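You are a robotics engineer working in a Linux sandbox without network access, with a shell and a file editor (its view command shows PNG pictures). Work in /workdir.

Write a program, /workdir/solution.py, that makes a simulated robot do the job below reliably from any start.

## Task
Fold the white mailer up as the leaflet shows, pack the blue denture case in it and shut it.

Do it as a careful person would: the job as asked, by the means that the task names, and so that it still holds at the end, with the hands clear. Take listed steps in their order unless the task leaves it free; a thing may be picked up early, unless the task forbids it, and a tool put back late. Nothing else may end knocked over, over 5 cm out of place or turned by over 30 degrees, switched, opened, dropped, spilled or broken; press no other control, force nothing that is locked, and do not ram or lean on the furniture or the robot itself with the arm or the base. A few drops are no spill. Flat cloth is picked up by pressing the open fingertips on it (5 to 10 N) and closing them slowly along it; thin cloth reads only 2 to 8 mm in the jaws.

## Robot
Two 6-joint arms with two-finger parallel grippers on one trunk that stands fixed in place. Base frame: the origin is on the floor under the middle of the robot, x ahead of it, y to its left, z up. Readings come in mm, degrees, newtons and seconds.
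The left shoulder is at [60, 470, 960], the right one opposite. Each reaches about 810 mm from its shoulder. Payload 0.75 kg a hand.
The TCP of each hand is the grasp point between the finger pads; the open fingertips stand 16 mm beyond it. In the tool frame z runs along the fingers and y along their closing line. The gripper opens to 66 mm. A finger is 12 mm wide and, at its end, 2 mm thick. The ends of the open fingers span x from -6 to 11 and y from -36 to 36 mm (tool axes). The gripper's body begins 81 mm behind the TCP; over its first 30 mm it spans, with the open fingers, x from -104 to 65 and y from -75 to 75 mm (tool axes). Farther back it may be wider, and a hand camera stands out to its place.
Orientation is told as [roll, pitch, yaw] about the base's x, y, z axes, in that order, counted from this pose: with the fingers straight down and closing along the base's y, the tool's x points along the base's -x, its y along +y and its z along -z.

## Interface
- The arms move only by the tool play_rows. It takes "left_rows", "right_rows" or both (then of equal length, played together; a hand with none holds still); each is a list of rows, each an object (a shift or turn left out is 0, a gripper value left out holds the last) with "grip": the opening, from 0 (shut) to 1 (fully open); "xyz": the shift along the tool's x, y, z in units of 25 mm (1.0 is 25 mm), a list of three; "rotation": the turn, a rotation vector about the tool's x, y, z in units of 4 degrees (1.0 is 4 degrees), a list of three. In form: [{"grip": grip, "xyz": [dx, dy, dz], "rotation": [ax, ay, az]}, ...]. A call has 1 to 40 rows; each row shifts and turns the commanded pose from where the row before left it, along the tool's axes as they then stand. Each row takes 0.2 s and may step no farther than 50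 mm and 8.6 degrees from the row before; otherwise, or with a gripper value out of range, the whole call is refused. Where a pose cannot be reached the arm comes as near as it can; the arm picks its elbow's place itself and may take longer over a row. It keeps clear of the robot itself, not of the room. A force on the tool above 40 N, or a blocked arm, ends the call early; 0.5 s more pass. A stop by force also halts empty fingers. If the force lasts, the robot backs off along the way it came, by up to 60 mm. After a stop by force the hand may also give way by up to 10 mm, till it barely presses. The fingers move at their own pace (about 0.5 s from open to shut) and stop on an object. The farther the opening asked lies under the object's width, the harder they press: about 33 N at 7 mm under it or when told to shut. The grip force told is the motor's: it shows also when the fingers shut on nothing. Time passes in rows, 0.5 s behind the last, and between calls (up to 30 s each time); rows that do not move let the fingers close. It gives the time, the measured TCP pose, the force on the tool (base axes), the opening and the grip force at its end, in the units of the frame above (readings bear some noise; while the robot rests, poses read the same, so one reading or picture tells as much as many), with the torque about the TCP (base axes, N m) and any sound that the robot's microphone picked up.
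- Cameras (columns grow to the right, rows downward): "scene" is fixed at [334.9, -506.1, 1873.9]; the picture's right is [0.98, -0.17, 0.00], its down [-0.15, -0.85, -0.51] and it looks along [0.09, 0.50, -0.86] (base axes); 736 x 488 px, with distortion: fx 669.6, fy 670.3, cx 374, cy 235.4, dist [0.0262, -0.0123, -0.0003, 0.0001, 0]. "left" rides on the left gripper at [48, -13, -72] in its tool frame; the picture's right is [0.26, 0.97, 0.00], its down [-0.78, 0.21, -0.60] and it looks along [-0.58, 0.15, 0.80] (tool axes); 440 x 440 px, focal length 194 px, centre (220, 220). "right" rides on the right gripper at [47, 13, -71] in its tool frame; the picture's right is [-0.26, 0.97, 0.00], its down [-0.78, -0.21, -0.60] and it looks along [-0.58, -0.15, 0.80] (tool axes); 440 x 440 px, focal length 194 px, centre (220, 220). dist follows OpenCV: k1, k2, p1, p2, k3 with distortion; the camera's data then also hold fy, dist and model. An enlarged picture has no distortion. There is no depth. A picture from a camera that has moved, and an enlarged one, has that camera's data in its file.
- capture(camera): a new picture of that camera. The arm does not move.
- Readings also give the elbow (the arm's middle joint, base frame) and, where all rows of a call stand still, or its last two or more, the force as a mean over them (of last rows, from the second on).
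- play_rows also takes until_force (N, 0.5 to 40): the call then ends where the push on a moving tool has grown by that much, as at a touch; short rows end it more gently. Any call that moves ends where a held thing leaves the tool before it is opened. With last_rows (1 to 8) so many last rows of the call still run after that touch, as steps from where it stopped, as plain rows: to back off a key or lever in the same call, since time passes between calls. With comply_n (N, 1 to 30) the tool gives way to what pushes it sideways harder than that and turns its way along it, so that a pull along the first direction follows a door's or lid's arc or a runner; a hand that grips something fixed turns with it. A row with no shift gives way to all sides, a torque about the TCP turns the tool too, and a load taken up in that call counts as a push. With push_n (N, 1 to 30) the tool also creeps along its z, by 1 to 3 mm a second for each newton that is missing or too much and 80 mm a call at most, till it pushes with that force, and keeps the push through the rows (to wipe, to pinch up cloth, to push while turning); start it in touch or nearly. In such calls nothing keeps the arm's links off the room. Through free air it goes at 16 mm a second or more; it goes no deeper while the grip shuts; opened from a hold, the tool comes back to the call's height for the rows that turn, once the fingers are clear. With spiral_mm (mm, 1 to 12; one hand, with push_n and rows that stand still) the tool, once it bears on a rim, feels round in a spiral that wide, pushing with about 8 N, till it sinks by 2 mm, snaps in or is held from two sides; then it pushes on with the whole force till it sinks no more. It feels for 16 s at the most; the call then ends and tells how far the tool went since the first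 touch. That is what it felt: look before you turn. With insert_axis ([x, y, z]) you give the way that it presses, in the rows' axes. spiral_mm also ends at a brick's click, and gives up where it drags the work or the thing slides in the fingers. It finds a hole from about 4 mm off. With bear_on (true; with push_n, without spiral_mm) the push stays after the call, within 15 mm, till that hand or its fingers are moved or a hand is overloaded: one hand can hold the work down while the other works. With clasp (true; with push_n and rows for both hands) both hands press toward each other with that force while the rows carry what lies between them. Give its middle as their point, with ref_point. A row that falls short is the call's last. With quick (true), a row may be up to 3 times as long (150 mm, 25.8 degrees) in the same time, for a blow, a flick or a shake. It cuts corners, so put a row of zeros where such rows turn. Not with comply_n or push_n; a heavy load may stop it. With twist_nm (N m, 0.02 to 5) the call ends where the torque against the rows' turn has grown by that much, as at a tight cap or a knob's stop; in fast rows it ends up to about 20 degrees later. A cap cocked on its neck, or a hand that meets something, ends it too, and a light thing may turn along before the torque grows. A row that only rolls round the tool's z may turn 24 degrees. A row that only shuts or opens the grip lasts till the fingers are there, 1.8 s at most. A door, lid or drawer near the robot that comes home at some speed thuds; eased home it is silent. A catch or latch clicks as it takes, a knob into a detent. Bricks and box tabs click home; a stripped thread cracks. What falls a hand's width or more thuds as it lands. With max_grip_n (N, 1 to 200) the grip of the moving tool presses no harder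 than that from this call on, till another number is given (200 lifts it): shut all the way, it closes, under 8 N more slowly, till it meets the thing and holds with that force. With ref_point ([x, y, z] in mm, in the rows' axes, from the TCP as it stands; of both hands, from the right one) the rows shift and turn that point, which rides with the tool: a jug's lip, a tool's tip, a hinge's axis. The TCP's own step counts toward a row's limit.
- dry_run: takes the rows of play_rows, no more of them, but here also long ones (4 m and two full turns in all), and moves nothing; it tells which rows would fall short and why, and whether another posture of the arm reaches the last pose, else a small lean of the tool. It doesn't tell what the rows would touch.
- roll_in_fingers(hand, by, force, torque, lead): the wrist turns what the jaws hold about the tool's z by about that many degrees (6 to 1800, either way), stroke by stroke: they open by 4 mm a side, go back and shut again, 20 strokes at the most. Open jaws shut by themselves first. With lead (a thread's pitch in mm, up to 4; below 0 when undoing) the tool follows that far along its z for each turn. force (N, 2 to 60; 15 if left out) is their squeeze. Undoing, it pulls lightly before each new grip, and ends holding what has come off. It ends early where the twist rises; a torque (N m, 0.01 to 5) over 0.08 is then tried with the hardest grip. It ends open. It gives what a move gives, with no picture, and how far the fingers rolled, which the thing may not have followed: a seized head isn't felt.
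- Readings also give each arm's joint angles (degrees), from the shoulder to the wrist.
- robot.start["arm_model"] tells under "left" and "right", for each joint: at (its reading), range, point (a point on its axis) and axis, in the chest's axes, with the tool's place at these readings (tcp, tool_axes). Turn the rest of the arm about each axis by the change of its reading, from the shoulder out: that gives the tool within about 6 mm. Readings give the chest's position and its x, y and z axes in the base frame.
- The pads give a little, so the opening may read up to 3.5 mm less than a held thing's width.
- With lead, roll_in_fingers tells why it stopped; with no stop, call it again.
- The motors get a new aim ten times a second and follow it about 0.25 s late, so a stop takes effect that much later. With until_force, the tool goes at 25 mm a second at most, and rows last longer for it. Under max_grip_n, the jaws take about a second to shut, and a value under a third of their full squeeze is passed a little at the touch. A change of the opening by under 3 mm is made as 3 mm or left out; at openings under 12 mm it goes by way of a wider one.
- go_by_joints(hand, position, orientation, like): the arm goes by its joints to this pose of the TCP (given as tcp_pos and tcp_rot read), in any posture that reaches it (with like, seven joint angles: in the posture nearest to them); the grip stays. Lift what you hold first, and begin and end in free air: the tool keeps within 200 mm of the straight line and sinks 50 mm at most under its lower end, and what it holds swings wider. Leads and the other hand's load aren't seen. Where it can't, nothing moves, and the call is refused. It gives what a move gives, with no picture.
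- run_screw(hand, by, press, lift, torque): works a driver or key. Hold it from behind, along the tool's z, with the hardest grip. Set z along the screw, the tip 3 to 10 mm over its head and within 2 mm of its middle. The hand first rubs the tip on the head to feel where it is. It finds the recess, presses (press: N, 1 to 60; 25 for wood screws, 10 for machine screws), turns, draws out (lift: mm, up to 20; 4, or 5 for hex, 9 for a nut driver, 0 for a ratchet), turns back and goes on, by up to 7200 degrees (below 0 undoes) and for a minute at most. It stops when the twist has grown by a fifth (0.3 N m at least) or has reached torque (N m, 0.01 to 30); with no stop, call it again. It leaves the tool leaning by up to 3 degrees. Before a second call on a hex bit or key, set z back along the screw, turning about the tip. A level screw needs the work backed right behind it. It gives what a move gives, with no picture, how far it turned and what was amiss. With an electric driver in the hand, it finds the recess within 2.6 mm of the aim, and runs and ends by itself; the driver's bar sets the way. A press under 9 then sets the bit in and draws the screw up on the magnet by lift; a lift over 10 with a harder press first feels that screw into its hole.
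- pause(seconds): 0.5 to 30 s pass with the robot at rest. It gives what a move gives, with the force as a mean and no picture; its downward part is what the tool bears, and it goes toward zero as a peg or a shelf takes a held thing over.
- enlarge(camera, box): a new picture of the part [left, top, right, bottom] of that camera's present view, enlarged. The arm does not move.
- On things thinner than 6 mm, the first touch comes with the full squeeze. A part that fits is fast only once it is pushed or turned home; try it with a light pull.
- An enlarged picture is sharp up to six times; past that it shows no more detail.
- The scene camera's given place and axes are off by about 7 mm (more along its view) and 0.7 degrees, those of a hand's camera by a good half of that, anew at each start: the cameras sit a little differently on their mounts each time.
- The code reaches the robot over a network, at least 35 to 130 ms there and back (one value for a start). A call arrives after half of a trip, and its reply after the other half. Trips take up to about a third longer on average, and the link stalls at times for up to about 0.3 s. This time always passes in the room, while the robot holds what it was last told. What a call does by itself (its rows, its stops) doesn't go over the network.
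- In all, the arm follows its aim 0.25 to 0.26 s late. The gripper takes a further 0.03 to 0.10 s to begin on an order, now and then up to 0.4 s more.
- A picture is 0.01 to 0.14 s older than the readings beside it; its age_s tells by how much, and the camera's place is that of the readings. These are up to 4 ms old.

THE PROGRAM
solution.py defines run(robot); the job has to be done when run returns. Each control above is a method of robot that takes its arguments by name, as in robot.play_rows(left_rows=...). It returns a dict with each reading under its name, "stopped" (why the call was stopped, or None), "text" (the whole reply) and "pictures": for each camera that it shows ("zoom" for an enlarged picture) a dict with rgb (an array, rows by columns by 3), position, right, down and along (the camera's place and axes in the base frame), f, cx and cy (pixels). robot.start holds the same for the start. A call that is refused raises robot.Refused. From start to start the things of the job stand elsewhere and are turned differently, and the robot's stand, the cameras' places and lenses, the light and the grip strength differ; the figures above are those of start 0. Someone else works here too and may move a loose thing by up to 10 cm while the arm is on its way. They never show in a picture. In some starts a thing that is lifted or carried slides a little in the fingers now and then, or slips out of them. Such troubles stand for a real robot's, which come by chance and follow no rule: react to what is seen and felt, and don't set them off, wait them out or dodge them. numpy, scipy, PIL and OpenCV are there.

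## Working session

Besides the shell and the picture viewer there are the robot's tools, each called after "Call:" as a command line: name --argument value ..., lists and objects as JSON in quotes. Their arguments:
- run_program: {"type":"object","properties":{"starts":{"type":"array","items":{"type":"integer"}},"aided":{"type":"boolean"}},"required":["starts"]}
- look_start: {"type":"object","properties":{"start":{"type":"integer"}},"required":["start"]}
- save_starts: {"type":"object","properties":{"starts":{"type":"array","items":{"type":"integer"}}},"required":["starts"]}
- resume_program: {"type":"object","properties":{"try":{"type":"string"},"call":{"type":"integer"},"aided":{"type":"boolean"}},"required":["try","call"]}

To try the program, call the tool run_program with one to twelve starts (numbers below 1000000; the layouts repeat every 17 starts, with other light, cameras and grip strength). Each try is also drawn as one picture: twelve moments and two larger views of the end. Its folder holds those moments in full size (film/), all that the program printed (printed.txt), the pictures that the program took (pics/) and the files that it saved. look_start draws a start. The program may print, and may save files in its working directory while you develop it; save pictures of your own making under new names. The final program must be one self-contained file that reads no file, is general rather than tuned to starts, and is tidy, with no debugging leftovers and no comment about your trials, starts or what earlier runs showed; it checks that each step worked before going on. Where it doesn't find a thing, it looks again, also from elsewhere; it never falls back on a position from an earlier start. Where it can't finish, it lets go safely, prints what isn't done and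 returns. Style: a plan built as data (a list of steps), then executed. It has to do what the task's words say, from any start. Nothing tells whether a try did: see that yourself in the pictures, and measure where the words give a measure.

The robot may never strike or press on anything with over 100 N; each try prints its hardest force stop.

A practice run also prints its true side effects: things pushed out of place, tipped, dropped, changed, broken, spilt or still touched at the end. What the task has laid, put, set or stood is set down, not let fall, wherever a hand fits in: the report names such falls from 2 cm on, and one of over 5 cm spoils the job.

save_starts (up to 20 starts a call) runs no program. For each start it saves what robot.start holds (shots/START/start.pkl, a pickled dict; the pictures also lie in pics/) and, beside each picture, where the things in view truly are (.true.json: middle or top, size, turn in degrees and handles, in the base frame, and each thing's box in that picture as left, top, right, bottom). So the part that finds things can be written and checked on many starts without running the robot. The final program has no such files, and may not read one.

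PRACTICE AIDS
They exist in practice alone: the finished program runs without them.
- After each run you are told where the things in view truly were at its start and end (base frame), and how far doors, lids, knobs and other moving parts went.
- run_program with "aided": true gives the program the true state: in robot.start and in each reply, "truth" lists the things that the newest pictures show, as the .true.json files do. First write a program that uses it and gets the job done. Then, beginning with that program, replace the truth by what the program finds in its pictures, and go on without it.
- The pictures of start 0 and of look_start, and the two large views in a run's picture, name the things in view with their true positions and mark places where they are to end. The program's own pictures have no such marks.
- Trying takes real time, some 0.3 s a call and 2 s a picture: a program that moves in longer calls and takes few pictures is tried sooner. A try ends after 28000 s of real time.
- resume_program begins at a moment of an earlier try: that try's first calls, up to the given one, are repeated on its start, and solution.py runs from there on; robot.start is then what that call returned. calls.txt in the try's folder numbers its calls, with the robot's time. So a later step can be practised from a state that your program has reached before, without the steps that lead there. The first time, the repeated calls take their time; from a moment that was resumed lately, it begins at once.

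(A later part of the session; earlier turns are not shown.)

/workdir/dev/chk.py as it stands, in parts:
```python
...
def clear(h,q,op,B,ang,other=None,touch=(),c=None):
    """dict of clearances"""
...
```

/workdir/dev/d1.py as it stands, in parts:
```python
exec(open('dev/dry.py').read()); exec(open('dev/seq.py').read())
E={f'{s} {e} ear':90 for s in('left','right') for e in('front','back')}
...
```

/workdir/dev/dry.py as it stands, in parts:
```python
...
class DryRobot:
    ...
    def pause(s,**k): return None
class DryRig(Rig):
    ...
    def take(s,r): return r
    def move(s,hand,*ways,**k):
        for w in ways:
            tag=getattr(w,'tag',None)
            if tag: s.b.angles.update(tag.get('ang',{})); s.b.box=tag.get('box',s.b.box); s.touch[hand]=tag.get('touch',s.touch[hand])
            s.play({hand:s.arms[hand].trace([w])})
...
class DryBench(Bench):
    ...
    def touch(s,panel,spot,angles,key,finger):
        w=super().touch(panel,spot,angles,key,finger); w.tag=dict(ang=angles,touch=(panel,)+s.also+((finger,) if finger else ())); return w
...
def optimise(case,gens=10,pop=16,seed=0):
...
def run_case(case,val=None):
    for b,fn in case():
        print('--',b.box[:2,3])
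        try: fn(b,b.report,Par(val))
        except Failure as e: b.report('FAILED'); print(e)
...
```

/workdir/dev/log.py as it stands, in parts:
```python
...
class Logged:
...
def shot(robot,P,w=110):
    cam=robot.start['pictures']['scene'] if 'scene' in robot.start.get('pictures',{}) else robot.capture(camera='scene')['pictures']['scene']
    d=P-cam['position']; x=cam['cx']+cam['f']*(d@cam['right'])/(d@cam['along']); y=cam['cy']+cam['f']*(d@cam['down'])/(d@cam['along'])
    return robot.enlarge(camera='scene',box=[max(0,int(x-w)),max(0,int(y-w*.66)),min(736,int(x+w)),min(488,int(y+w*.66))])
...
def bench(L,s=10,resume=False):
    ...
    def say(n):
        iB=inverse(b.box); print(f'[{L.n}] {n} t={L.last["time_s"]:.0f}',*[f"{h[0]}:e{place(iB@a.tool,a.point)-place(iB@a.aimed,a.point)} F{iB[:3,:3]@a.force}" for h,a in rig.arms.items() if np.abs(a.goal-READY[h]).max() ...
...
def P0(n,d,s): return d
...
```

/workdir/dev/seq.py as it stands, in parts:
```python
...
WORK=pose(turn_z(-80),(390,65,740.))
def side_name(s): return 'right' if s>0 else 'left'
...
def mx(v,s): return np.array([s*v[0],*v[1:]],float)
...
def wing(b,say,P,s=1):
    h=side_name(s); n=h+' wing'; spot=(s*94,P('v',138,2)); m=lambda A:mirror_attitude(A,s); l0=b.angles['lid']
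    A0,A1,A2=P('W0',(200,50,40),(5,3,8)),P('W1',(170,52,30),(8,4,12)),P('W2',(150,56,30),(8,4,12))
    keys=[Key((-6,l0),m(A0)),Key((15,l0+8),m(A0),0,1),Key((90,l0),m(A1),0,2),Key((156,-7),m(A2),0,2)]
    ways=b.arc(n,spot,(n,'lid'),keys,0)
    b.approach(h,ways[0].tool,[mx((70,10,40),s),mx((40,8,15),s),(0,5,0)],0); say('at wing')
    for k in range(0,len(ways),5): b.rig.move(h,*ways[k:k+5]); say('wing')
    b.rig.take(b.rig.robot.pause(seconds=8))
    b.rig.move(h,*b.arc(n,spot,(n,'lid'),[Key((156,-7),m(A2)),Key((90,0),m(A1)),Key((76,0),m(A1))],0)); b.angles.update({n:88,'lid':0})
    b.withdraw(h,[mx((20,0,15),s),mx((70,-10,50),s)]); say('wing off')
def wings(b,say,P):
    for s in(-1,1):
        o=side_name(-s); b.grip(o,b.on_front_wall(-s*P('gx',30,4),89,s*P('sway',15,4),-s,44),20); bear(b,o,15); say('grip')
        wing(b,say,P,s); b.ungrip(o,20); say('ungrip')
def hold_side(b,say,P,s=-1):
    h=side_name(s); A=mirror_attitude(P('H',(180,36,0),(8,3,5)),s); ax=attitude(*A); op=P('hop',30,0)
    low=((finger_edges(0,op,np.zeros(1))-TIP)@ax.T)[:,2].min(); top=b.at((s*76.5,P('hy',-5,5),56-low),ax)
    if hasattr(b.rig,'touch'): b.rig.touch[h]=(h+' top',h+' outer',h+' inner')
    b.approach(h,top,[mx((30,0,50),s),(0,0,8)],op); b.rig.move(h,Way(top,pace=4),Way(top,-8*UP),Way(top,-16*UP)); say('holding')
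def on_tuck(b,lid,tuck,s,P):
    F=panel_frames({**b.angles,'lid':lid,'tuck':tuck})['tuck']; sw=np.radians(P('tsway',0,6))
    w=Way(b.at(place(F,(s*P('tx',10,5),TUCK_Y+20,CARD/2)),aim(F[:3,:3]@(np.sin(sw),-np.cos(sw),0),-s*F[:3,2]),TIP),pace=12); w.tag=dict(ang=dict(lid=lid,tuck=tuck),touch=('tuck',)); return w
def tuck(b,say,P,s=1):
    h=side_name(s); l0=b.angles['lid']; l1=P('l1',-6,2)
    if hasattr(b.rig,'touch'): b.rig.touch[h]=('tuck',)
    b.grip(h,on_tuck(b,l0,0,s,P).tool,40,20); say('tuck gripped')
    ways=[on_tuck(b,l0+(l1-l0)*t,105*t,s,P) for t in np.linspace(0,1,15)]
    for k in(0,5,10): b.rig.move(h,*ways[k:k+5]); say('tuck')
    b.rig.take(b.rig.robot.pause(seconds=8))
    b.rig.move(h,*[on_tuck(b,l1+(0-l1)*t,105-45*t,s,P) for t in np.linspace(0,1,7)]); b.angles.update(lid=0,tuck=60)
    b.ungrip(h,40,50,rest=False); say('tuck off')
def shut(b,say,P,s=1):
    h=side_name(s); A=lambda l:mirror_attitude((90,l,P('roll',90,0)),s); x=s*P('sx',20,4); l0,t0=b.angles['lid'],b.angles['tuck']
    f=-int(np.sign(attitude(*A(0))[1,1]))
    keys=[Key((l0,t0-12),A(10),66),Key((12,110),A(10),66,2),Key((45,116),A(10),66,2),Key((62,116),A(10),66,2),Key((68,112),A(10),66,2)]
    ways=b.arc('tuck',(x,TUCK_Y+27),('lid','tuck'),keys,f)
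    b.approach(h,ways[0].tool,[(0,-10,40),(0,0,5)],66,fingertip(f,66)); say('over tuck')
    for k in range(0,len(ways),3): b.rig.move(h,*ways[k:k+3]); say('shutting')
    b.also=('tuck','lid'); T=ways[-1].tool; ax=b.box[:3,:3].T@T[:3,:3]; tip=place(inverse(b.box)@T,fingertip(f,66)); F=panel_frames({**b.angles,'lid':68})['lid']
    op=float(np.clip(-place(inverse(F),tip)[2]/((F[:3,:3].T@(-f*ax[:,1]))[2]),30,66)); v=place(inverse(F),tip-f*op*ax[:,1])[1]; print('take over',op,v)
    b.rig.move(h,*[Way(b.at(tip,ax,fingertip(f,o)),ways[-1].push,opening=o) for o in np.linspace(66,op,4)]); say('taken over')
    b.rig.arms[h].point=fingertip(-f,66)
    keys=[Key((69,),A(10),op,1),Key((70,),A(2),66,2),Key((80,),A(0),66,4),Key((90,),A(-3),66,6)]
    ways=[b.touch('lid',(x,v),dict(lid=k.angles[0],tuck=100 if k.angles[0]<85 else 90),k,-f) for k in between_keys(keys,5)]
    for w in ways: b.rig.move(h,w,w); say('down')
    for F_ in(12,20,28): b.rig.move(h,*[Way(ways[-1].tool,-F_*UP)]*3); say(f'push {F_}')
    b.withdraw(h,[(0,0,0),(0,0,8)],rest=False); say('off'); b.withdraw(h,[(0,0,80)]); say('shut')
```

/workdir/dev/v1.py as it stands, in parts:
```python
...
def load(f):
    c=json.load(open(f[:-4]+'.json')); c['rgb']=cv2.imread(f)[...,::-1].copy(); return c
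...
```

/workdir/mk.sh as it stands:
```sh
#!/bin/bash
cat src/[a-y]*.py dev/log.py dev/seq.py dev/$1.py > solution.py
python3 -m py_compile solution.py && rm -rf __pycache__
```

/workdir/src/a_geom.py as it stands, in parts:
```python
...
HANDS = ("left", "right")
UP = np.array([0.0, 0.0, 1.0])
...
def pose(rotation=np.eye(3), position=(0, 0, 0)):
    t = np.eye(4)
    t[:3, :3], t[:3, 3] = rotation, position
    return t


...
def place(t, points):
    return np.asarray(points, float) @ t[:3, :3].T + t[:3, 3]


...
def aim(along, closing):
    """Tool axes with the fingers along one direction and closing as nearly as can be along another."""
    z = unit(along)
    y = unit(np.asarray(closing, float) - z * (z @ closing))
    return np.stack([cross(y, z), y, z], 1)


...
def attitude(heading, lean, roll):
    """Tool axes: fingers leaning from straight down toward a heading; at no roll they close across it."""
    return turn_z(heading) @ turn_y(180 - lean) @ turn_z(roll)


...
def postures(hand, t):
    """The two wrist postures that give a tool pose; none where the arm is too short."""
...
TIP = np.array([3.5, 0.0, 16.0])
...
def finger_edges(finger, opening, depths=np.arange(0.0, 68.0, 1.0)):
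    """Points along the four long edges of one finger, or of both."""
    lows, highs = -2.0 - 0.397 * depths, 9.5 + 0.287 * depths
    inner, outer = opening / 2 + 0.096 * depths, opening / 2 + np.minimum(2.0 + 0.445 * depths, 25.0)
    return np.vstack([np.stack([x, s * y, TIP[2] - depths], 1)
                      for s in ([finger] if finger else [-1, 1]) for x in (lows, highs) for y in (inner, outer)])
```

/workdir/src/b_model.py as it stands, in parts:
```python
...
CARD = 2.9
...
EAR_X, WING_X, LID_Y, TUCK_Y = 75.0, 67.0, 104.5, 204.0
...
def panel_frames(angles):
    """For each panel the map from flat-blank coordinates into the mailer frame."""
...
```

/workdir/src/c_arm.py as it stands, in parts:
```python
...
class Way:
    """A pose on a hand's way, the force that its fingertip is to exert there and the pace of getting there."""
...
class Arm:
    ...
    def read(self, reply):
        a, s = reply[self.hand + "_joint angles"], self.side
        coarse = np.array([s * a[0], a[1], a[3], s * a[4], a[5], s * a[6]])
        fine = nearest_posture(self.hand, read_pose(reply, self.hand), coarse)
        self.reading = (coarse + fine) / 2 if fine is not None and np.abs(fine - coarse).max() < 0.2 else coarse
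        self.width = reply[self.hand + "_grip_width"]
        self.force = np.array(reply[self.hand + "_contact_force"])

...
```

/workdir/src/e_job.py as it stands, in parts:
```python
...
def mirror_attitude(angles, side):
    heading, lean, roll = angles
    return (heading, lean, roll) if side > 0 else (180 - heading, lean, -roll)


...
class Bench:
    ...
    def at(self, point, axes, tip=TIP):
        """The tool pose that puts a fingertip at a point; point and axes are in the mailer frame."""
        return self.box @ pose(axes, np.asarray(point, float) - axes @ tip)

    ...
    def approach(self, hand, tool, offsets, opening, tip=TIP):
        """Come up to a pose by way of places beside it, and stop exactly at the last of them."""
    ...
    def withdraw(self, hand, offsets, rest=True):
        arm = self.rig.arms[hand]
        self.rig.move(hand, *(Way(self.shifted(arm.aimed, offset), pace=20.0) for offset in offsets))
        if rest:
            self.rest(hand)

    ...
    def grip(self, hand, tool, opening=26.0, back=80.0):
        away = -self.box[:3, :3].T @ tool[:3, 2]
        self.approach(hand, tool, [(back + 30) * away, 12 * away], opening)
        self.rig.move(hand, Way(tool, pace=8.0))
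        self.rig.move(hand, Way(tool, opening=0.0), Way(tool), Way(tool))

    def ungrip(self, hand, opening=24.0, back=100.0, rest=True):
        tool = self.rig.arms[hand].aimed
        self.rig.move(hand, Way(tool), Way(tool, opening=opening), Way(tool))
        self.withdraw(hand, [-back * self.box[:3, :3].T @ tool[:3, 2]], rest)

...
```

View /workdir/pics/leaf.png

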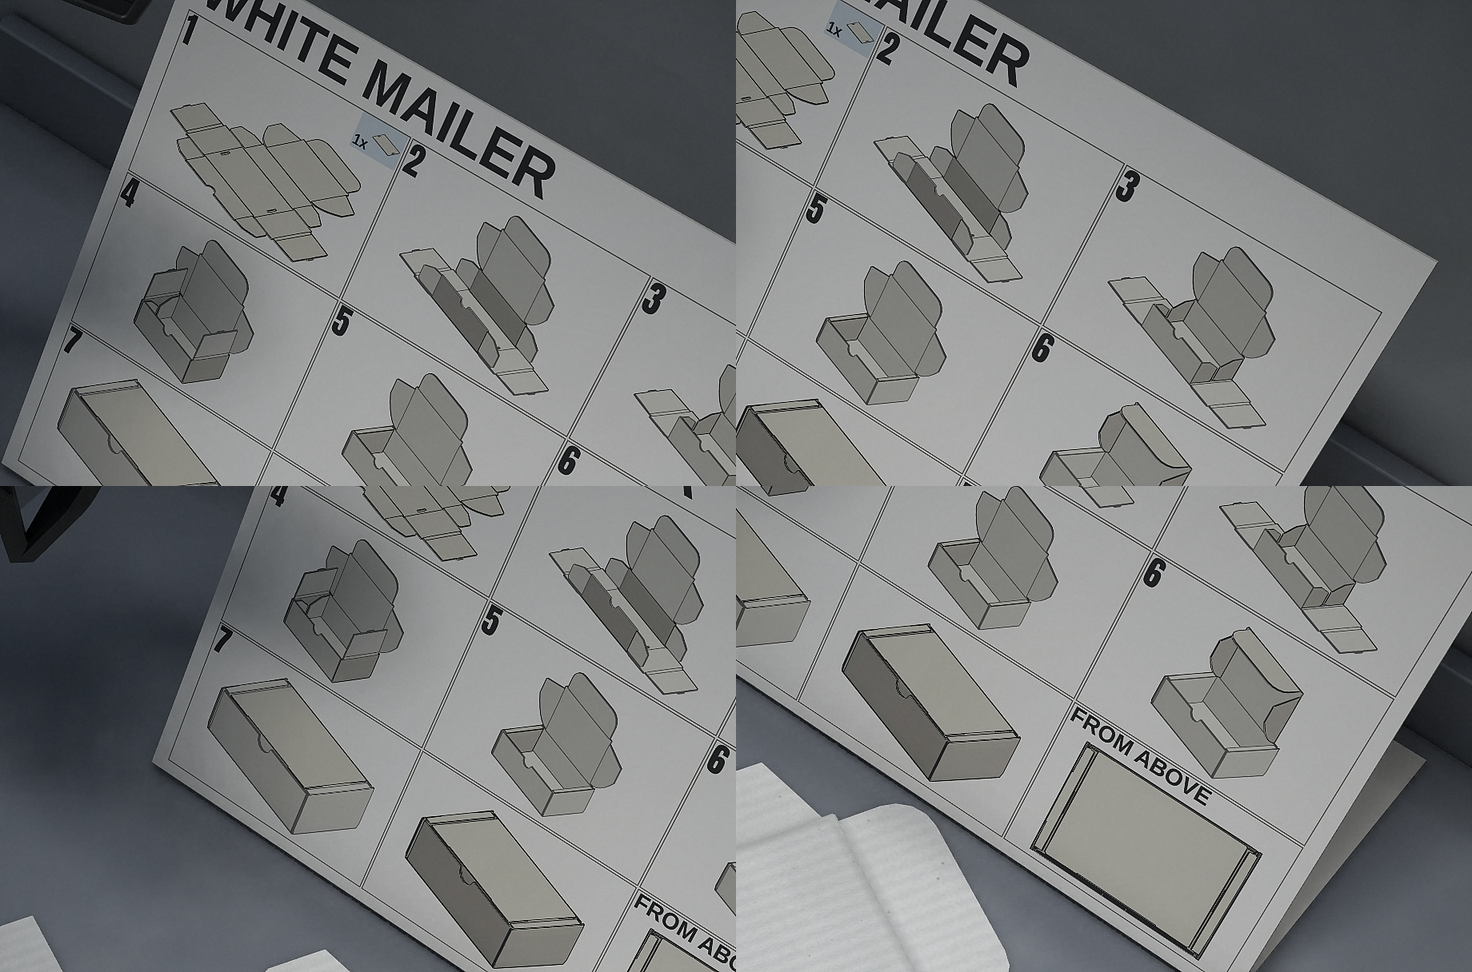

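```bash
cd /workdir; ls runs/039_start10 runs/039_start10/pics runs/039_start10/film; tail -5 runs/039_start10/printed.txt | cut -c1-400
```

```text
runs/039_start10:
calls.txt
film
film.png
log.pkl
pics
printed.txt
solution.py

runs/039_start10/film:
00_368s.png
01_368s.png
02_370s.png
03_391s.png
04_411s.png
05_434s.png
06_434s.png
07_438s.png
08_462s.png
09_486s.png
10_500s.png
11_500s.png

runs/039_start10/pics:
228_scene.json
228_scene.png
231_scene.json
231_scene.png
280_scene.json
280_scene.png
320_scene.json
320_scene.png
pinched 1.9 8.8 [0.3, 0.6, 15.2] [-2.6, -3.2, 6.5] [89.6, 76.9, 102.1, 90.0, 70.1, 110.0]
   >> 73 ['heard: click']
dragged 1.9 9.4 [0.8, -0.9, 12.3] [0.8, -2.0, 24.5] [89.6, 76.9, 102.1, 89.6, 80.2, 100.2]
pressed 1.9 0.0 [0.5, 1.1, 12.5] [3.3, 1.6, 19.2] [89.6, 76.9, 102.1, 89.5, 81.3, 97.9]
[87] end t=500 [384.0, 68.0, 741.0] y-78.0 t0 bw=89 fw=89 lbe=90 lfe=90 liw=102 llw=2 low=90 lwt=77 lid=9 rbe=89 rfe=89 riw=98 rlw=1 row=90 rwt=81
```

```bash
cd /workdir; python3 - <<'E'
import re
s=open('dev/seq.py').read()
a=s.index('def wings('); b=s.index('def on_tuck(')
s=s[:a]+'''def wings(b,say,P):
    hold_side(b,say,P,1); wing(b,say,P,-1); off_side(b,1); say('off')
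    hold_side(b,say,P,-1); wing(b,say,P,1)
def off_side(b,s): b.withdraw(side_name(s),[(0,0,0),(0,0,10),mx((40,-10,50),s)])
def hold_side(b,say,P,s=-1):
    h=side_name(s); A=mirror_attitude(P('H',(180,45,0),(6,3,0)),s); ax=attitude(*A); op=P('hop',56,0)
    low=((finger_edges(0,op,np.zeros(1))-TIP)@ax.T)[:,2].min(); top=b.at((s*76.5,P('hy',-10,3),56-low),ax)
    if hasattr(b.rig,'touch'): b.rig.touch[h]=(h+' top',h+' outer',h+' inner')
    b.approach(h,top,[mx((40,-10,50),s),(0,0,8)],op); b.rig.move(h,Way(top,pace=4),Way(top,-8*UP),Way(top,-16*UP)); say('holding')
'''+s[b:]
s=s.replace("P('W0',(200,50,40)","P('W0',(186,50,40)")
open('dev/seq.py','w').write(s)
E
cat > dev/d2.py <<'E'
exec(open('dev/dry.py').read()); exec(open('dev/seq.py').read())
E={f'{s} {e}':90 for s in('left','right') for e in('front ear','back ear','outer','top','inner')}
def case():
    yield DryBench(WORK,front=89,back=89,lid=7,**E),wings
if len(sys.argv)>1: optimise(case,gens=8,pop=12)
else: run_case(case)
E
export OMP_NUM_THREADS=1 OPENBLAS_NUM_THREADS=1; time python3 dev/d2.py
python3 - <<'E'
exec(open('/workdir/dev/dry.py').read())
# reach for vertical grips over tuck
for h in HANDS:
  for z in (150,180,200,250,300):
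    for lean,hd in((0,90),(20,90),(40,90),(60,90),(90,90),(-30,90)):
      out=[]
      for roll in(90,-90):
        T=WORK@pose(attitude(hd,lean,roll),np.array([0,45,z])-attitude(hd,lean,roll)@TIP); q=postures(h,T); out.append(q[0].round() if q else None)
      if z in(180,300): print(h,z,lean,*out)
E
```

```text
-- [390.  65.]
holding        r sing=43 body=13 !fing=-1(f-1/right wing@17/22) | q [  41.   41.   88.   62.   43. -104.]
at wing        l leaf=51 body=13 !fing=-0(OTHER f-1/right wing@0/16) | q [-20.  29. 108. -74.  47.  82.]
wing           l body=13 !fing=-10(OTHER f-1/right wing@4/5) sing=45 | q [-22.  27. 115. -78.  45.  87.]
wing           l body=13 !fing=-10(OTHER f-1/right wing@0/5) sing=38 | q [-26.  24. 122. -94.  38.  99.]
wing           l body=13 !fing=-5(OTHER f-1/right wing@0/5) sing=32 | q [ -31.   23.  125. -111.   32.  111.]
wing           l body=12 !fing=2(OTHER f-1/right wing@0/5) sing=27 | q [ -37.   23.  126. -138.   27.  125.]
wing           l body=12 fing=5 joint=13 sing=26 | q [ -41.   24.  125. -162.   26.  139.]
wing off       l body=12 fing=5 joint=13 sing=26 | q [-25. -22. 112.   0.  75.   0.]
off            r body=12 fing=5 sing=43 | q [ 25. -22. 112.   0.  75.   0.]
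holding        l sing=31 fing=5 | q [-33.  24. 124. -94.  31. 132.]
at wing        r joint=14 fing=5 | q [ 33.  56.  56.  55.  64. -57.]
wing           r fing=5 joint=15 | q [ 34.  49.  69.  58.  60. -63.]
wing           r fing=5 joint=22 | q [ 36.  43.  81.  66.  49. -71.]
wing           r fing=5 sing=40 | q [ 39.  41.  87.  74.  40. -77.]
wing           r fing=5 sing=28 | q [ 43.  39.  92.  88.  28. -81.]
wing           r fing=5 sing=20 | q [ 46.  40.  92. 105.  20. -90.]
wing off       r fing=5 sing=20 | q [ 25. -22. 112.   0.  75.   0.]
real	0m1.159s
user	0m1.108s
sys	0m0.028s
Traceback (most recent call last):
  File "<stdin>", line 8, in <module>
NameError: name 'WORK' is not defined
```

```bash
cd /workdir; sed -i "s/P('hop',56,0)/P('hop',44,0)/; s/P('hy',-10,3)/P('hy',-20,1)/" dev/seq.py
export OMP_NUM_THREADS=1 OPENBLAS_NUM_THREADS=1; time python3 dev/d2.py opt
python3 - <<'E'
exec(open('/workdir/dev/dry.py').read()); exec(open('dev/seq.py').read())
for h in HANDS:
  for z in (180,):
    for lean,hd in((0,90),(20,90),(40,90),(60,90),(90,90),(30,270),(30,180),(30,0)):
      out=[]
      for roll in(90,-90):
        T=WORK@pose(attitude(hd,lean,roll),np.array([0,45,z])-attitude(hd,lean,roll)@TIP); q=postures(h,T); out.append(q[0].round() if q else None)
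      print(h,z,lean,hd,*out)
E
```

```text
cost 5.29 -> 0.74 {'H': [175, 44, 0], 'hop': 44, 'hy': -19, 'v': 139, 'W0': [185, 51, 48], 'W1': [170, 50, 24], 'W2': [165, 51, 35]}
-- [390.  65.]
holding        r sing=37 body=16 fing=3 | q [  43.   38.   93.   66.   37. -103.]
at wing        l leaf=51 body=16 fing=3 | q [-20.  30. 109. -77.  47.  76.]
wing           l body=16 fing=3 sing=45 | q [-22.  27. 116. -81.  45.  81.]
wing           l body=17 fing=3 sing=37 | q [-27.  24. 122. -94.  37.  97.]
wing           l body=16 fing=3 sing=29 | q [ -32.   22.  124. -107.   29.  112.]
wing           l body=16 fing=3 sing=26 | q [ -34.   23.  122. -111.   26.  105.]
wing           l body=17 !fing=2(f+1/lid@3/4) sing=25 | q [ -35.   24.  119. -112.   25.   99.]
wing off       l body=17 !fing=2(f+1/lid@0/33) sing=25 | q [-25. -22. 112.   0.  75.   0.]
off            r body=17 fing=3 sing=37 | q [ 25. -22. 112.   0.  75.   0.]
holding        l sing=26 fing=3 | q [ -36.   22.  127. -103.   26.  134.]
at wing        r joint=15 fing=3 | q [ 32.  55.  57.  57.  63. -51.]
wing           r fing=3 joint=16 | q [ 33.  49.  70.  60.  59. -56.]
wing           r fing=3 joint=22 | q [ 36.  43.  82.  66.  48. -69.]
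wing           r fing=3 sing=39 | q [ 40.  40.  87.  70.  39. -78.]
wing           r fing=3 sing=36 | q [ 42.  41.  85.  70.  36. -69.]
wing           r !fing=2(f-1/lid@3/4) sing=34 | q [ 42.  43.  82.  69.  34. -61.]
wing off       r !fing=2(f-1/lid@0/30) sing=34 | q [ 25. -22. 112.   0.  75.   0.]
left 180 0 90 [-47.  43.  47.   0.  90.  33.] [ -46.   41.   50.    0.   88. -146.]
left 180 20 90 [-54.  34.  66.  19.  72.  21.] [ -53.   33.   69.   19.   71. -159.]
left 180 40 90 [-61.  31.  79.  43.  63.   1.] [ -60.   30.   81.   43.   62. -179.]
left 180 60 90 [-66.  33.  87.  69.  65. -22.] [-66.  32.  89.  69.  64. 158.]
left 180 90 90 [-70.  45.  90.  97.  83. -45.] [-70.  44.  92.  98.  83. 134.]
left 180 30 270 None None
left 180 30 180 None None
left 180 30 0 [-40.  24.  86. -25.  49. 144.] [-39.  25.  85. -25.  50. -36.]
right 180 0 90 None None
right 180 20 90 None None
right 180 40 90 [ 65.  50.  44. -36.  65. 154.] [ 66.  52.  40. -35.  67. -26.]
right 180 60 90 [  69.   46.   63.  -66.   55. -177.] [ 70.  48.  60. -65.  55.   1.]
right 180 90 90 [  72.   54.   70. -106.   67. -143.] [  72.   55.   67. -106.   67.   36.]
right 180 30 270 None None
right 180 30 180 None [  48.   59.   23.   24.   80. -142.]
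right 180 30 0 None None
real	0m20.770s
user	0m39.044s
sys	0m0.040s
```

```bash
cd /workdir; python3 - <<'E'
s=open('dev/seq.py').read()
a=s.index('def on_tuck('); b=s.index('def shut(')
s=s[:a]+'''def on_tuck(b,lid,tuck,s,P):
    F=panel_frames({**b.angles,'lid':lid,'tuck':tuck})['tuck']; sw=np.radians(P('tsway',60,6))
    w=Way(b.at(place(F,(s*P('tx',42,2),TUCK_Y+P('tv',23,1),CARD/2)),aim(F[:3,:3]@(-s*np.sin(sw),-np.cos(sw),0),P('troll',1,0)*s*F[:3,2]),TIP),pace=12); w.tag=dict(ang=dict(lid=lid,tuck=tuck),touch=('tuck',)); return w
def tuck(b,say,P,s=1):
    h=side_name(s); l0=b.angles['lid']; l1=P('l1',-6,0); top=115
    if hasattr(b.rig,'touch'): b.rig.touch[h]=('tuck',)
    b.grip(h,on_tuck(b,l0,0,s,P).tool,40,30); say('tuck gripped')
    ways=[on_tuck(b,l0+(l1-l0)*t,top*t,s,P) for t in np.linspace(0,1,15)]
    for k in(0,5,10): b.rig.move(h,*ways[k:k+5]); say('tuck')
    b.rig.take(b.rig.robot.pause(seconds=8))
    b.rig.move(h,*[on_tuck(b,l1+(0-l1)*t,top+(65-top)*t,s,P) for t in np.linspace(0,1,7)]); b.angles.update(lid=0,tuck=65)
    b.ungrip(h,30,60); say('tuck off')
'''+s[b:]
s=s.replace("P('H',(180,45,0)","P('H',(175,44,0)").replace("P('W0',(186,50,40),(5,3,8)),P('W1',(170,52,30),(8,4,12)),P('W2',(150,56,30),(8,4,12))","P('W0',(185,51,48),(5,3,8)),P('W1',(170,50,24),(8,4,12)),P('W2',(163,52,35),(8,4,12))")
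open('dev/seq.py','w').write(s)
E
cat > dev/d3.py <<'E'
exec(open('dev/dry.py').read()); exec(open('dev/seq.py').read())
E={f'{s} {e}':90 for s in('left','right') for e in('front ear','back ear','outer','top','inner')}
for s in(-1,1):
  for troll in(1,-1):
    for sw in(40,60,80):
      def case(): yield DryBench(WORK,front=89,back=89,lid=7,**E),lambda b,say,P:(hold_side(b,lambda n:b.rig.rec.clear(),P,-s),tuck(b,lambda n:say(n) if n=='tuck off' else None,P,s))
      print(s,troll,sw,end=' '); run_case(case,dict(troll=np.array(troll),tsway=np.array(sw)))
E
python3 dev/d3.py | grep -v '^$' | paste - - | cut -c1-260
```

```text
-1 1 40 -- [390.  65.]	tuck off       l plate=17 joint=11 !sing=1(@71/83) !body=2(rail/left top@46/83) fing=3 | q [-25. -22. 112.   0.  75.   0.]
-1 1 60 -- [390.  65.]	FAILED         l !joint=3(q6@31/32) sing=33 body=16 fing=3 | q [ -34.   14.  124. -121.   33.  172.]
the left arm cannot follow its way	-1 1 80 -- [390.  65.]
FAILED         l !joint=2(q6@34/35) body=16 fing=3 | q [ -26.   25.  122. -120.   62.  173.]	the left arm cannot follow its way
-1 -1 40 -- [390.  65.]	FAILED         l joint=15 !sing=3(@34/35) body=16 fing=3 | q [ -44.   10.  121. -160.    3.   29.]
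the left arm cannot follow its way	-1 -1 60 -- [390.  65.]
tuck off       l !joint=5(q4@61/98) sing=34 body=16 fing=3 | q [-25. -22. 112.   0.  75.   0.]	-1 -1 80 -- [390.  65.]
tuck off       l body=16 !fing=-7(f+1/left wing@55/93) | q [-25. -22. 112.   0.  75.   0.]	1 1 40 -- [390.  65.]
FAILED         r !sing=9(@29/30) body=16 fing=3 | q [  51.   28.   94.   75.    9. -136.]	the right arm cannot follow its way
1 1 60 -- [390.  65.]	FAILED         r !joint=2(q6@33/34) sing=35 body=16 fing=3 | q [  43.   33.   95.  108.   35. -173.]
the right arm cannot follow its way	1 1 80 -- [390.  65.]
FAILED         r joint=8 body=16 fing=3 | q [  37.   43.   86.  105.   60. -167.]	the right arm cannot follow its way
1 -1 40 -- [390.  65.]	FAILED         r !joint=4(q4@38/39) !sing=8(@35/39) body=16 fing=3 | q [ 52.  29. 102. 171.  17. -60.]
the right arm cannot follow its way	1 -1 60 -- [390.  65.]
tuck off       r joint=20 sing=36 body=16 fing=3 | q [ 25. -22. 112.   0.  75.   0.]	1 -1 80 -- [390.  65.]
tuck off       r joint=17 body=16 !fing=-7(f-1/right wing@54/90) | q [ 25. -22. 112.   0.  75.   0.]	
```

```bash
cd /workdir; python3 - <<'E'
s=open('dev/seq.py').read()
s=s.replace("P('troll',1,0)*s*F[:3,2]","-s*F[:3,2]")
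s=s.replace("""    hold_side(b,say,P,1); wing(b,say,P,-1); off_side(b,1); say('off')
    hold_side(b,say,P,-1); wing(b,say,P,1)
""","""    hold_side(b,say,P,-1); tuck(b,say,P,1); wing(b,say,P,1); off_side(b,-1); say('off')
    hold_side(b,say,P,1); wing(b,say,P,-1)
""")
open('dev/seq.py','w').write(s)
E
cat > dev/d2.py <<'E'
exec(open('dev/dry.py').read()); exec(open('dev/seq.py').read())
E={f'{s} {e}':90 for s in('left','right') for e in('front ear','back ear','outer','top','inner')}
def case():
    yield DryBench(WORK,front=89,back=89,lid=7,**E),lambda b,say,P:(wings(b,say,P),shut(b,say,P,-1))
if len(sys.argv)>1: optimise(case,gens=8,pop=12)
else: run_case(case)
E
python3 dev/d2.py | cut -c1-200
```

```text
-- [390.  65.]
holding        l sing=26 body=16 fing=3 | q [ -36.   22.  127. -103.   26.  134.]
tuck gripped   r body=16 fing=3 | q [38. 40. 77. 72. 51. 72.]
tuck           r body=16 fing=3 sing=37 | q [41. 34. 92. 98. 37. 22.]
tuck           r body=16 fing=3 sing=36 | q [ 44.  38. 102. 141.  46. -49.]
tuck           r body=17 fing=3 joint=20 | q [ 43.  50.  97. 151.  70. -90.]
tuck off       r body=16 fing=3 joint=20 sing=42 | q [ 25. -22. 112.   0.  75.   0.]
at wing        r joint=14 body=16 fing=3 | q [ 32.  56.  57.  56.  63. -50.]
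wing           r body=16 fing=3 joint=15 | q [ 33.  49.  70.  60.  59. -56.]
wing           r body=16 fing=3 joint=22 | q [ 36.  43.  82.  65.  48. -69.]
wing           r body=16 fing=3 sing=39 | q [ 40.  40.  87.  70.  39. -78.]
wing           r body=16 fing=3 sing=35 | q [ 42.  41.  86.  73.  35. -71.]
wing           r body=17 !fing=2(f-1/lid@3/4) sing=32 | q [ 43.  42.  84.  74.  32. -64.]
wing off       r body=16 !fing=2(f-1/lid@0/30) sing=32 | q [ 25. -22. 112.   0.  75.   0.]
off            l body=16 fing=3 sing=26 | q [-25. -22. 112.   0.  75.  -0.]
holding        r sing=37 fing=3 | q [  43.   38.   93.   65.   37. -103.]
at wing        l leaf=45 fing=3 | q [-19.  31. 107. -75.  47.  75.]
wing           l fing=3 | q [-21.  27. 114. -80.  45.  80.]
wing           l fing=3 sing=37 | q [-26.  24. 121. -92.  37.  96.]
wing           l fing=3 sing=30 | q [ -31.   22.  123. -105.   30.  110.]
wing           l fing=3 sing=27 | q [ -34.   23.  122. -113.   27.  107.]
wing           l body=24 !fing=2(f+1/lid@3/4) sing=25 | q [ -35.   24.  120. -120.   25.  105.]
wing off       l body=24 !fing=2(f+1/lid@0/33) sing=25 | q [-25. -22. 112.   0.  75.   0.]
over tuck      l arms=36 fing=3 | q [ -47.   35.   62.    9.   78. -148.]
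shutting       l fing=3 arms=26 | q [ -48.   34.   66.    9.   75. -150.]
shutting       l fing=3 !arms=25(cam@0/3) joint=24 | q [ -49.   33.   70.    9.   72. -151.]
shutting       l fing=3 !arms=24(cam@1/3) joint=23 | q [ -49.   33.   72.    9.   70. -152.]
shutting       l fing=3 !arms=23(cam@1/3) joint=20 | q [ -52.   32.   78.   10.   65. -155.]
shutting       l !fing=3(OTHER f+1/right wing@2/4) !arms=23(cam@2/4) joint=17 | q [ -53.   33.   83.   10.   60. -158.]
shutting       l fing=3 !arms=23(cam@0/4) joint=15 | q [ -54.   35.   85.   11.   56. -160.]
take over 49.62395622820297 153.61188701328638
taken over     l !fing=1(f-1/lid@3/4) arms=29 joint=14 | q [ -55.   34.   86.   11.   56. -161.]
down           l !fing=-3(f+1/tuck@1/2) arms=29 joint=14 | q [ -55.   34.   86.   11.   56. -161.]
down           l fing=3 arms=31 joint=18 | q [ -53.   35.   83.    2.   61. -154.]
down           l !fing=3(OTHER f+1/right wing@0/2) arms=32 joint=22 | q [ -53.   36.   83.    1.   61. -153.]
down           l !fing=2(OTHER f+1/right wing@0/2) arms=32 joint=23 | q [ -52.   36.   83.    0.   61. -152.]
down           l !fing=0(OTHER f+1/lid@0/2) arms=34 joint=24 | q [ -52.   37.   82.   -2.   62. -151.]
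down           l fing=3 arms=37 | q [ -51.   38.   81.   -3.   62. -150.]
push 12        l fing=3 arms=37 | q [ -51.   38.   81.   -3.   62. -150.]
push 20        l fing=3 arms=37 | q [ -51.   38.   81.   -3.   62. -150.]
push 28        l fing=3 arms=37 | q [ -51.   38.   81.   -3.   62. -150.]
off            l fing=3 arms=32 | q [ -51.   37.   81.   -3.   63. -150.]
shut           l fing=3 !arms=23(cam@2/26) | q [-25. -22. 112.   0.  75.   0.]
```

```bash
cd /workdir; cat > dev/e16.py <<'E'
def main(L):
    b,look,say=bench(L,resume=True); look(); say('start')
    hold_side(b,say,P0,-1); look(); tuck(b,say,P0,1); look(); say('seen'); wing(b,say,P0,1); off_side(b,-1); look(); say('off')
    hold_side(b,say,P0,1); look(); wing(b,say,P0,-1); off_side(b,1); look(); say('end'); shot(L,place(b.box,(0,0,80)),90)
E
./mk.sh e16; tail -3 runs/039_start10/calls.txt; grep -n '^ *274' runs/039_start10/calls.txt
```

```text
272 494.9 s play_rows
273 499.7 s play_rows
274 499.7 s capture
274:274 499.7 s capture
```

Call:
resume_program --try "039_start10" --call 274 --aided true

```text
start 10: the program ran to its end; ended at 628 s after 67 calls; force stops 0; side effects: none; picture: runs/040_start10/film.png
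truly, at the start (base frame, mm): white mailer middle [429.0, 57.0, 741.0], turned -40.0 degrees; blue denture case middle [570.0, -127.0, 754.0], turned 92.0 degrees; white mailer inside top [431.0, 60.0, 743.0], turned -40.0 degrees; white mailer left back ear middle [404.0, 178.0, 741.0], turned to 0.0 degrees (shut 90.0, open 0.0); white mailer left wall top middle [325.0, 144.0, 741.0], turned to 0.0 degrees (shut 90.0, open 0.0); white mailer left outer wall middle [348.0, 125.0, 741.0], turned to -0.0 degrees (shut 90.0, open 0.0); white mailer left inner wall middle [303.0, 163.0, 741.0], turned to 0.0 degrees (shut 90.0, open 0.0); white mailer left lid wing middle [463.0, 231.0, 741.0], turned to 0.0 degrees (shut 90.0, open 0.0); white mailer back wall middle [479.0, 117.0, 741.0], turned to -0.0 degrees (shut 90.0, open 0.0); white mailer left front ear middle [305.0, 61.0, 741.0], turned to -0.0 degrees (shut 90.0, open 0.0); white mailer lid middle [528.0, 175.0, 741.0], turned to -0.0 degrees (shut 90.0, open 0.0); white mailer front wall middle [379.0, -2.0, 741.0], turned to 0.0 degrees (shut 90.0, open 0.0); white mailer tuck flap middle [575.0, 231.0, 741.0], turned to -0.0 degrees (shut 90.0, open 0.0); white mailer right front ear middle [454.0, -64.0, 741.0], turned to -0.0 degrees (shut 90.0, open 0.0); white mailer right back ear middle [552.0, 53.0, 741.0], turned to 0.0 degrees (shut 90.0, open 0.0); white mailer right lid wing middle [594.0, 120.0, 741.0], turned to 0.0 degrees (shut 90.0, open 0.0)
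truly, at the end (base frame, mm): white mailer middle [325.0, 55.0, 741.0], turned -75.0 degrees; blue denture case middle [570.0, -129.0, 754.0], turned 94.0 degrees; white mailer inside top [329.0, 56.0, 743.0], turned -75.0 degrees; white mailer left lid wing middle [342.0, 148.0, 844.0], turned to 3.1 degrees (shut 90.0, open 0.0); white mailer tuck flap middle [336.0, 58.0, 900.0], turned to 59.4 degrees (shut 90.0, open 0.0); white mailer left wall top middle [305.0, 127.0, 795.0], turned to 77.1 degrees (shut 90.0, open 0.0); white mailer lid middle [365.0, 66.0, 844.0], turned to 9.8 degrees (shut 90.0, open 0.0); white mailer left back ear middle [333.0, 135.0, 766.0], turned to 89.5 degrees (shut 90.0, open 0.0); white mailer left outer wall middle [305.0, 131.0, 768.0], turned to 89.6 degrees (shut 90.0, open 0.0); white mailer left inner wall middle [306.0, 124.0, 770.0], turned to 101.9 degrees (shut 90.0, open 0.0); leaflet middle [621.0, 400.0, 873.0], turned -53.0 degrees; white mailer left front ear middle [277.0, 120.0, 767.0], turned to 89.8 degrees (shut 90.0, open 0.0); white mailer right lid wing middle [387.0, -18.0, 844.0], turned to 1.1 degrees (shut 90.0, open 0.0); white mailer back wall middle [374.0, 68.0, 768.0], turned to 90.7 degrees (shut 90.0, open 0.0); white mailer right wall top middle [344.0, -18.0, 795.0], turned to 80.4 degrees (shut 90.0, open 0.0); white mailer front wall middle [275.0, 41.0, 768.0], turned to 89.5 degrees (shut 90.0, open 0.0)
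truly, parts that move: white mailer left back ear turns from 90 (shut) to 0 (open) degrees: 0 at the start, 0 to 92.1 on the way, 89.5 at the end; white mailer left wall top turns from 90 (shut) to 0 (open) degrees: 0 at the start, 0 to 94.4 on the way, 77.1 at the end; white mailer left outer wall turns from 90 (shut) to 0 (open) degrees: -0 at the start, -0 to 90.7 on the way, 89.6 at the end; white mailer left inner wall turns from 90 (shut) to 0 (open) degrees: 0 at the start, 0 to 110.7 on the way, 101.9 at the end; white mailer left lid wing turns from 90 (shut) to 0 (open) degrees: 0 at the start, 0 to 3.4 on the way, 3.1 at the end; white mailer back wall turns from 90 (shut) to 0 (open) degrees: -0 at the start, -0 to 91.4 on the way, 90.7 at the end; white mailer left front ear turns from 90 (shut) to 0 (open) degrees: -0 at the start, -0 to 97.1 on the way, 89.8 at the end; white mailer lid turns from 90 (shut) to 0 (open) degrees: -0 at the start, -0 to 15.4 on the way, 9.8 at the end
3] F[0.1 0.6 1.2] r:e[2.6 6.5 0.8] F[ 3.2 -4.6  1.4] [364.0, 62.0, 741.0] y-89.0 t0 bw=91 fw=90 lbe=90 lfe=90 liw=102 llw=2 low=90 lwt=77 lid=10 rbe=90 rfe=89 riw=99 rlw=1 row=90 rwt=80 tf=59
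[40] wing off t=577 l:e[-17.7  -5.8 -24.1] F[-0.3 -0.6  1.4] [363.0, 62.0, 741.0] y-90.0 t0 bw=91 fw=90 lbe=90 lfe=90 liw=102 llw=2 low=90 lwt=77 lid=10 rbe=90 rfe=89 riw=99 rlw=1 row=90 rwt=80 tf=59
[43] off t=583 [362.0, 55.0, 741.0] y-86.0 t0 bw=91 fw=90 lbe=90 lfe=90 liw=102 llw=2 low=90 lwt=77 lid=10 rbe=90 rfe=89 riw=99 rlw=1 row=90 rwt=80 tf=59
[48] holding t=591 r:e[ 20.5  -9.3 -28.7] F[0.  0.1 1.2] [362.0, 55.0, 741.0] y-86.0 t0 bw=91 fw=90 lbe=90 lfe=90 liw=102 llw=2 low=90 lwt=77 lid=10 rbe=90 rfe=89 riw=99 rlw=1 row=90 rwt=80 tf=59
[54] at wing t=597 l:e[ 0.2 -0.3  0.8] F[-0.8 -1.   1.4] r:e[ 21.8 -10.4 -30.4] F[-0.5  0.5  1.6] [362.0, 55.0, 741.0] y-86.0 t0 bw=91 fw=90 lbe=90 lfe=90 liw=102 llw=2 low=90 lwt=77 lid=10 rbe=90 rfe=89 riw=99 rlw=1 row=90 rwt=80 tf=59
[55] wing t=599 l:e[ 1.6 -4.1 -2. ] F[ 0.9  3.7 -2.1] r:e[ 21.9 -10.4 -30.6] F[-0.5 -0.6  1.3] [355.0, 51.0, 741.0] y-81.0 t0 bw=91 fw=90 lbe=90 lfe=90 liw=102 llw=3 low=90 lwt=77 lid=10 rbe=90 rfe=89 riw=99 rlw=1 row=90 rwt=80 tf=59
[56] wing t=600 l:e[ 4.3 -7.6 -2. ] F[ 2.2  2.2 -2.3] r:e[ 22.1 -10.2 -30.9] F[-0.2 -0.2  1.1] [339.0, 46.0, 741.0] y-76.0 t0 bw=91 fw=90 lbe=90 lfe=90 liw=102 llw=3 low=90 lwt=77 lid=10 rbe=90 rfe=89 riw=99 rlw=1 row=90 rwt=80 tf=59
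[57] wing t=602 l:e[ 5.1 -4.1  1.4] F[ 2.   3.4 -2.2] r:e[ 22.4 -10.5 -31.3] F[-0.2 -0.2  1.4] [330.0, 46.0, 741.0] y-72.0 t0 bw=91 fw=90 lbe=90 lfe=90 liw=102 llw=3 low=90 lwt=77 lid=10 rbe=90 rfe=89 riw=99 rlw=1 row=90 rwt=80 tf=59
[58] wing t=604 l:e[1.3 0.7 1.3] F[-2.6 -2.6  2.1] r:e[ 22.6 -10.6 -31.4] F[-0.5 -0.7  1.4] [329.0, 46.0, 741.0] y-71.0 t0 bw=91 fw=90 lbe=90 lfe=90 liw=102 llw=3 low=90 lwt=77 lid=10 rbe=90 rfe=89 riw=99 rlw=1 row=90 rwt=80 tf=59
[59] wing t=605 l:e[-2.6  4.7  0.6] F[-2.1 -2.5  0.5] r:e[ 22.6 -10.7 -31.5] F[ 0.5 -0.8  1.8] [329.0, 46.0, 741.0] y-71.0 t0 bw=91 fw=90 lbe=90 lfe=90 liw=102 llw=3 low=90 lwt=77 lid=10 rbe=90 rfe=89 riw=99 rlw=1 row=90 rwt=80 tf=59
[63] wing off t=622 r:e[ 23.6 -10.6 -33.1] F[-0.2 -0.8  1.3] [329.0, 46.0, 741.0] y-71.0 t0 bw=91 fw=90 lbe=90 lfe=90 liw=102 llw=3 low=90 lwt=77 lid=10 rbe=90 rfe=89 riw=99 rlw=1 row=90 rwt=80 tf=59
[66] end t=627 [325.0, 55.0, 741.0] y-75.0 t0 bw=91 fw=90 lbe=90 lfe=90 liw=102 llw=3 low=90 lwt=77 lid=10 rbe=90 rfe=89 riw=99 rlw=1 row=90 rwt=80 tf=59
```

```bash
cd /workdir; cut -c1-170 runs/040_start10/printed.txt | head -14
```

```text
[3] start t=501 [384.0, 68.0, 741.0] y-78.0 t0 bw=89 fw=89 lbe=90 lfe=90 liw=102 llw=2 low=90 lwt=77 lid=9 rlw=1 rwt=80
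[9] holding t=510 l:e[-2.5 -1.  -1.9] F[-1.1  0.  23.2] [384.0, 68.0, 743.0] y-78.0 t1 bw=89 fw=89 lbe=90 lfe=90 liw=102 llw=2 low=90 lwt=77 lid=9 rfe=89 riw=99 rlw=1 rwt
[17] tuck gripped t=520 l:e[-2.  -1.  -1.6] F[-1.3 -2.  22.7] r:e[0.5 0.1 1.4] F[ 2.8 -5.2  1.5] [384.0, 68.0, 742.0] y-78.0 t1 bw=89 fw=89 lbe=90 lfe=90 liw=102 llw=2 lo
[18] tuck t=522 l:e[-2.3 -0.9 -1.8] F[-2.3 -1.3 22.2] r:e[-2.3 -3.1  1.7] F[-2.1  3.4 -1.4] [386.0, 70.0, 743.0] y-77.0 t1 bw=89 fw=89 lbe=90 lfe=90 liw=102 llw=2 low=90 
[19] tuck t=525 l:e[-2.2 -0.9 -1.9] F[-1.3 -0.  22.8] r:e[-2.8 -3.3  2.9] F[ 0.5 -0.2  1.6] [387.0, 70.0, 743.0] y-76.0 t1 bw=88 fw=89 lbe=90 lfe=90 liw=102 llw=2 low=90 
[20] tuck t=528 l:e[-2.8 -0.6 -2.2] F[-1.3 -0.5 22.2] r:e[-1.  -3.   2.1] F[ 4.3 -4.8  3.3] [388.0, 70.0, 742.0] y-76.0 t0 bw=88 fw=89 lbe=90 lfe=90 liw=102 llw=2 low=90 
[25] tuck off t=546 l:e[-4.4 -0.4 -4.4] F[-1.2 -0.8 20.4] [389.0, 71.0, 742.0] y-75.0 t0 bw=89 fw=89 lbe=90 lfe=90 liw=102 llw=2 low=90 lwt=77 lid=7 rbe=89 rfe=89 riw=99 
[26] seen t=546 l:e[-4.4 -0.2 -4.4] F[-1.2 -0.7 20.4] [389.0, 71.0, 742.0] y-75.0 t0 bw=89 fw=89 lbe=90 lfe=90 liw=102 llw=2 low=90 lwt=77 lid=7 rbe=89 rfe=89 riw=99 rlw=
[31] at wing t=553 l:e[-4.4 -0.3 -4.5] F[-1.  -1.2 19.9] r:e[ 0.7  0.  -0.7] F[-0.5  2.   0.5] [389.0, 71.0, 742.0] y-75.0 t0 bw=89 fw=90 lbe=90 lfe=90 liw=102 llw=2 low=
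[32] wing t=555 l:e[-4.5 -0.3 -4.4] F[-1.7 -0.7 20. ] r:e[ 0.7  0.8 -0.2] F[-1.7  8.6 -0.9] [388.0, 70.0, 742.0] y-76.0 t0 bw=89 fw=90 lbe=90 lfe=90 liw=102 llw=2 low=90 
[33] wing t=556 l:e[-4.6 -0.1 -4.8] F[-0.1  0.7 17.2] r:e[-8.3 -2.8  2. ] F[-2.4  6.1 -1.8] [378.0, 61.0, 742.0] y-84.0 t0 bw=91 fw=90 lbe=90 lfe=90 liw=102 llw=2 low=90 
[34] wing t=558 l:e[-13.5  -2.7 -18. ] F[-0.1  0.2  0.1] r:e[-12.2  -4.4   2.3] F[-3.3  6.3 -2. ] [362.0, 48.0, 741.0] y-94.0 t0 bw=91 fw=90 lbe=90 lfe=90 liw=102 llw=2 l
[35] wing t=560 l:e[-16.2  -4.4 -22.2] F[0.1 0.7 1.9] r:e[-5.7  1.6  2.2] F[ 3.7 -4.8  1.1] [362.0, 54.0, 741.0] y-93.0 t0 bw=91 fw=90 lbe=90 lfe=90 liw=102 llw=2 low=90 
[36] wing t=561 l:e[-16.4  -4.5 -22.3] F[0.1 0.6 1.2] r:e[2.6 6.5 0.8] F[ 3.2 -4.6  1.4] [364.0, 62.0, 741.0] y-89.0 t0 bw=91 fw=90 lbe=90 lfe=90 liw=102 llw=2 low=90 lwt
```

```bash
cd /workdir; ls runs/040_start10/film runs/040_start10/pics; python3 - <<'E'
import pickle
for e in pickle.load(open('runs/040_start10/log.pkl','rb'))[29:37]:
    T={t['name'].replace('white mailer ',''):t for t in e['reply'].get('truth',[])}
    print(e['n'],{k:(T[k]['now'],T[k]['centre']) for k in('lid','right lid wing','right wall top','back wall') if k in T})
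print(T['right lid wing'],T['lid'],T['right wall top'])
E
```

```text
runs/040_start10/film:
00_368s.png
01_388s.png
02_431s.png
03_455s.png
04_500s.png
05_501s.png
06_539s.png
07_546s.png
08_583s.png
09_591s.png
10_627s.png
11_628s.png

runs/040_start10/pics:
321_scene.json
321_scene.png
324_scene.json
324_scene.png
331_scene.json
331_scene.png
348_scene.json
348_scene.png
366_scene.json
366_scene.png
372_scene.json
372_scene.png
390_scene.json
390_scene.png
391_zoom.json
391_zoom.png
30 {'lid': (6.6, [434.0, 83.0, 844.0]), 'right lid wing': (1.3, [455.0, -1.0, 845.0]), 'right wall top': (80.4, [408.0, -2.0, 795.0])}
31 {'lid': (6.6, [434.0, 83.0, 844.0]), 'right lid wing': (1.3, [455.0, -1.0, 845.0]), 'right wall top': (80.4, [408.0, -2.0, 795.0])}
32 {'lid': (11.4, [428.0, 80.0, 843.0]), 'right lid wing': (6.9, [446.0, -4.0, 844.0]), 'right wall top': (80.4, [406.0, -3.0, 795.0])}
33 {'lid': (15.4, [414.0, 65.0, 843.0]), 'right lid wing': (8.4, [419.0, -20.0, 844.0]), 'right wall top': (80.4, [386.0, -13.0, 796.0]), 'back wall': (91.4, [429.0, 66.0, 769.0])}
34 {'lid': (9.7, [403.0, 45.0, 844.0]), 'right lid wing': (1.0, [396.0, -41.0, 844.0]), 'right wall top': (80.4, [357.0, -27.0, 795.0]), 'back wall': (91.3, [413.0, 44.0, 768.0])}
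35 {'lid': (9.7, [404.0, 52.0, 844.0]), 'right lid wing': (1.0, [398.0, -34.0, 844.0]), 'right wall top': (80.4, [358.0, -21.0, 795.0]), 'back wall': (91.0, [413.0, 51.0, 768.0])}
36 {'lid': (9.6, [405.0, 63.0, 844.0]), 'right lid wing': (1.1, [406.0, -23.0, 844.0]), 'right wall top': (80.4, [365.0, -13.0, 795.0]), 'back wall': (90.9, [415.0, 63.0, 768.0])}
37 {'lid': (9.6, [406.0, 64.0, 844.0]), 'right lid wing': (1.1, [407.0, -22.0, 844.0]), 'right wall top': (80.4, [366.0, -12.0, 795.0]), 'back wall': (90.7, [415.0, 64.0, 768.0])}
{'name': 'white mailer right lid wing', 'centre': [407.0, -22.0, 844.0], 'handles': [[405.0, -39.0, 855.0]], 'moves': 'turns', 'axis': [0.18, 0.0, -0.98], 'pivot': [408.0, -3.0, 842.0], 'now': 1.1, 'shut_open': [90.0, 0.0]} {'name': 'white mailer lid', 'centre': [406.0, 64.0, 844.0], 'moves': 'turns', 'axis': [0.02, -1.0, 0.0], 'pivot': [415.0, 64.0, 794.0], 'now': 9.6, 'shut_open': [90.0, 0.0]} {'name': 'white mailer right wall top', 'centre': [366.0, -12.0, 795.0], 'moves': 'turns', 'axis': [-1.0, -0.02, 0.0], 'pivot': [366.0, -16.0, 795.0], 'now': 80.4, 'shut_open': [90.0, 0.0]}
```

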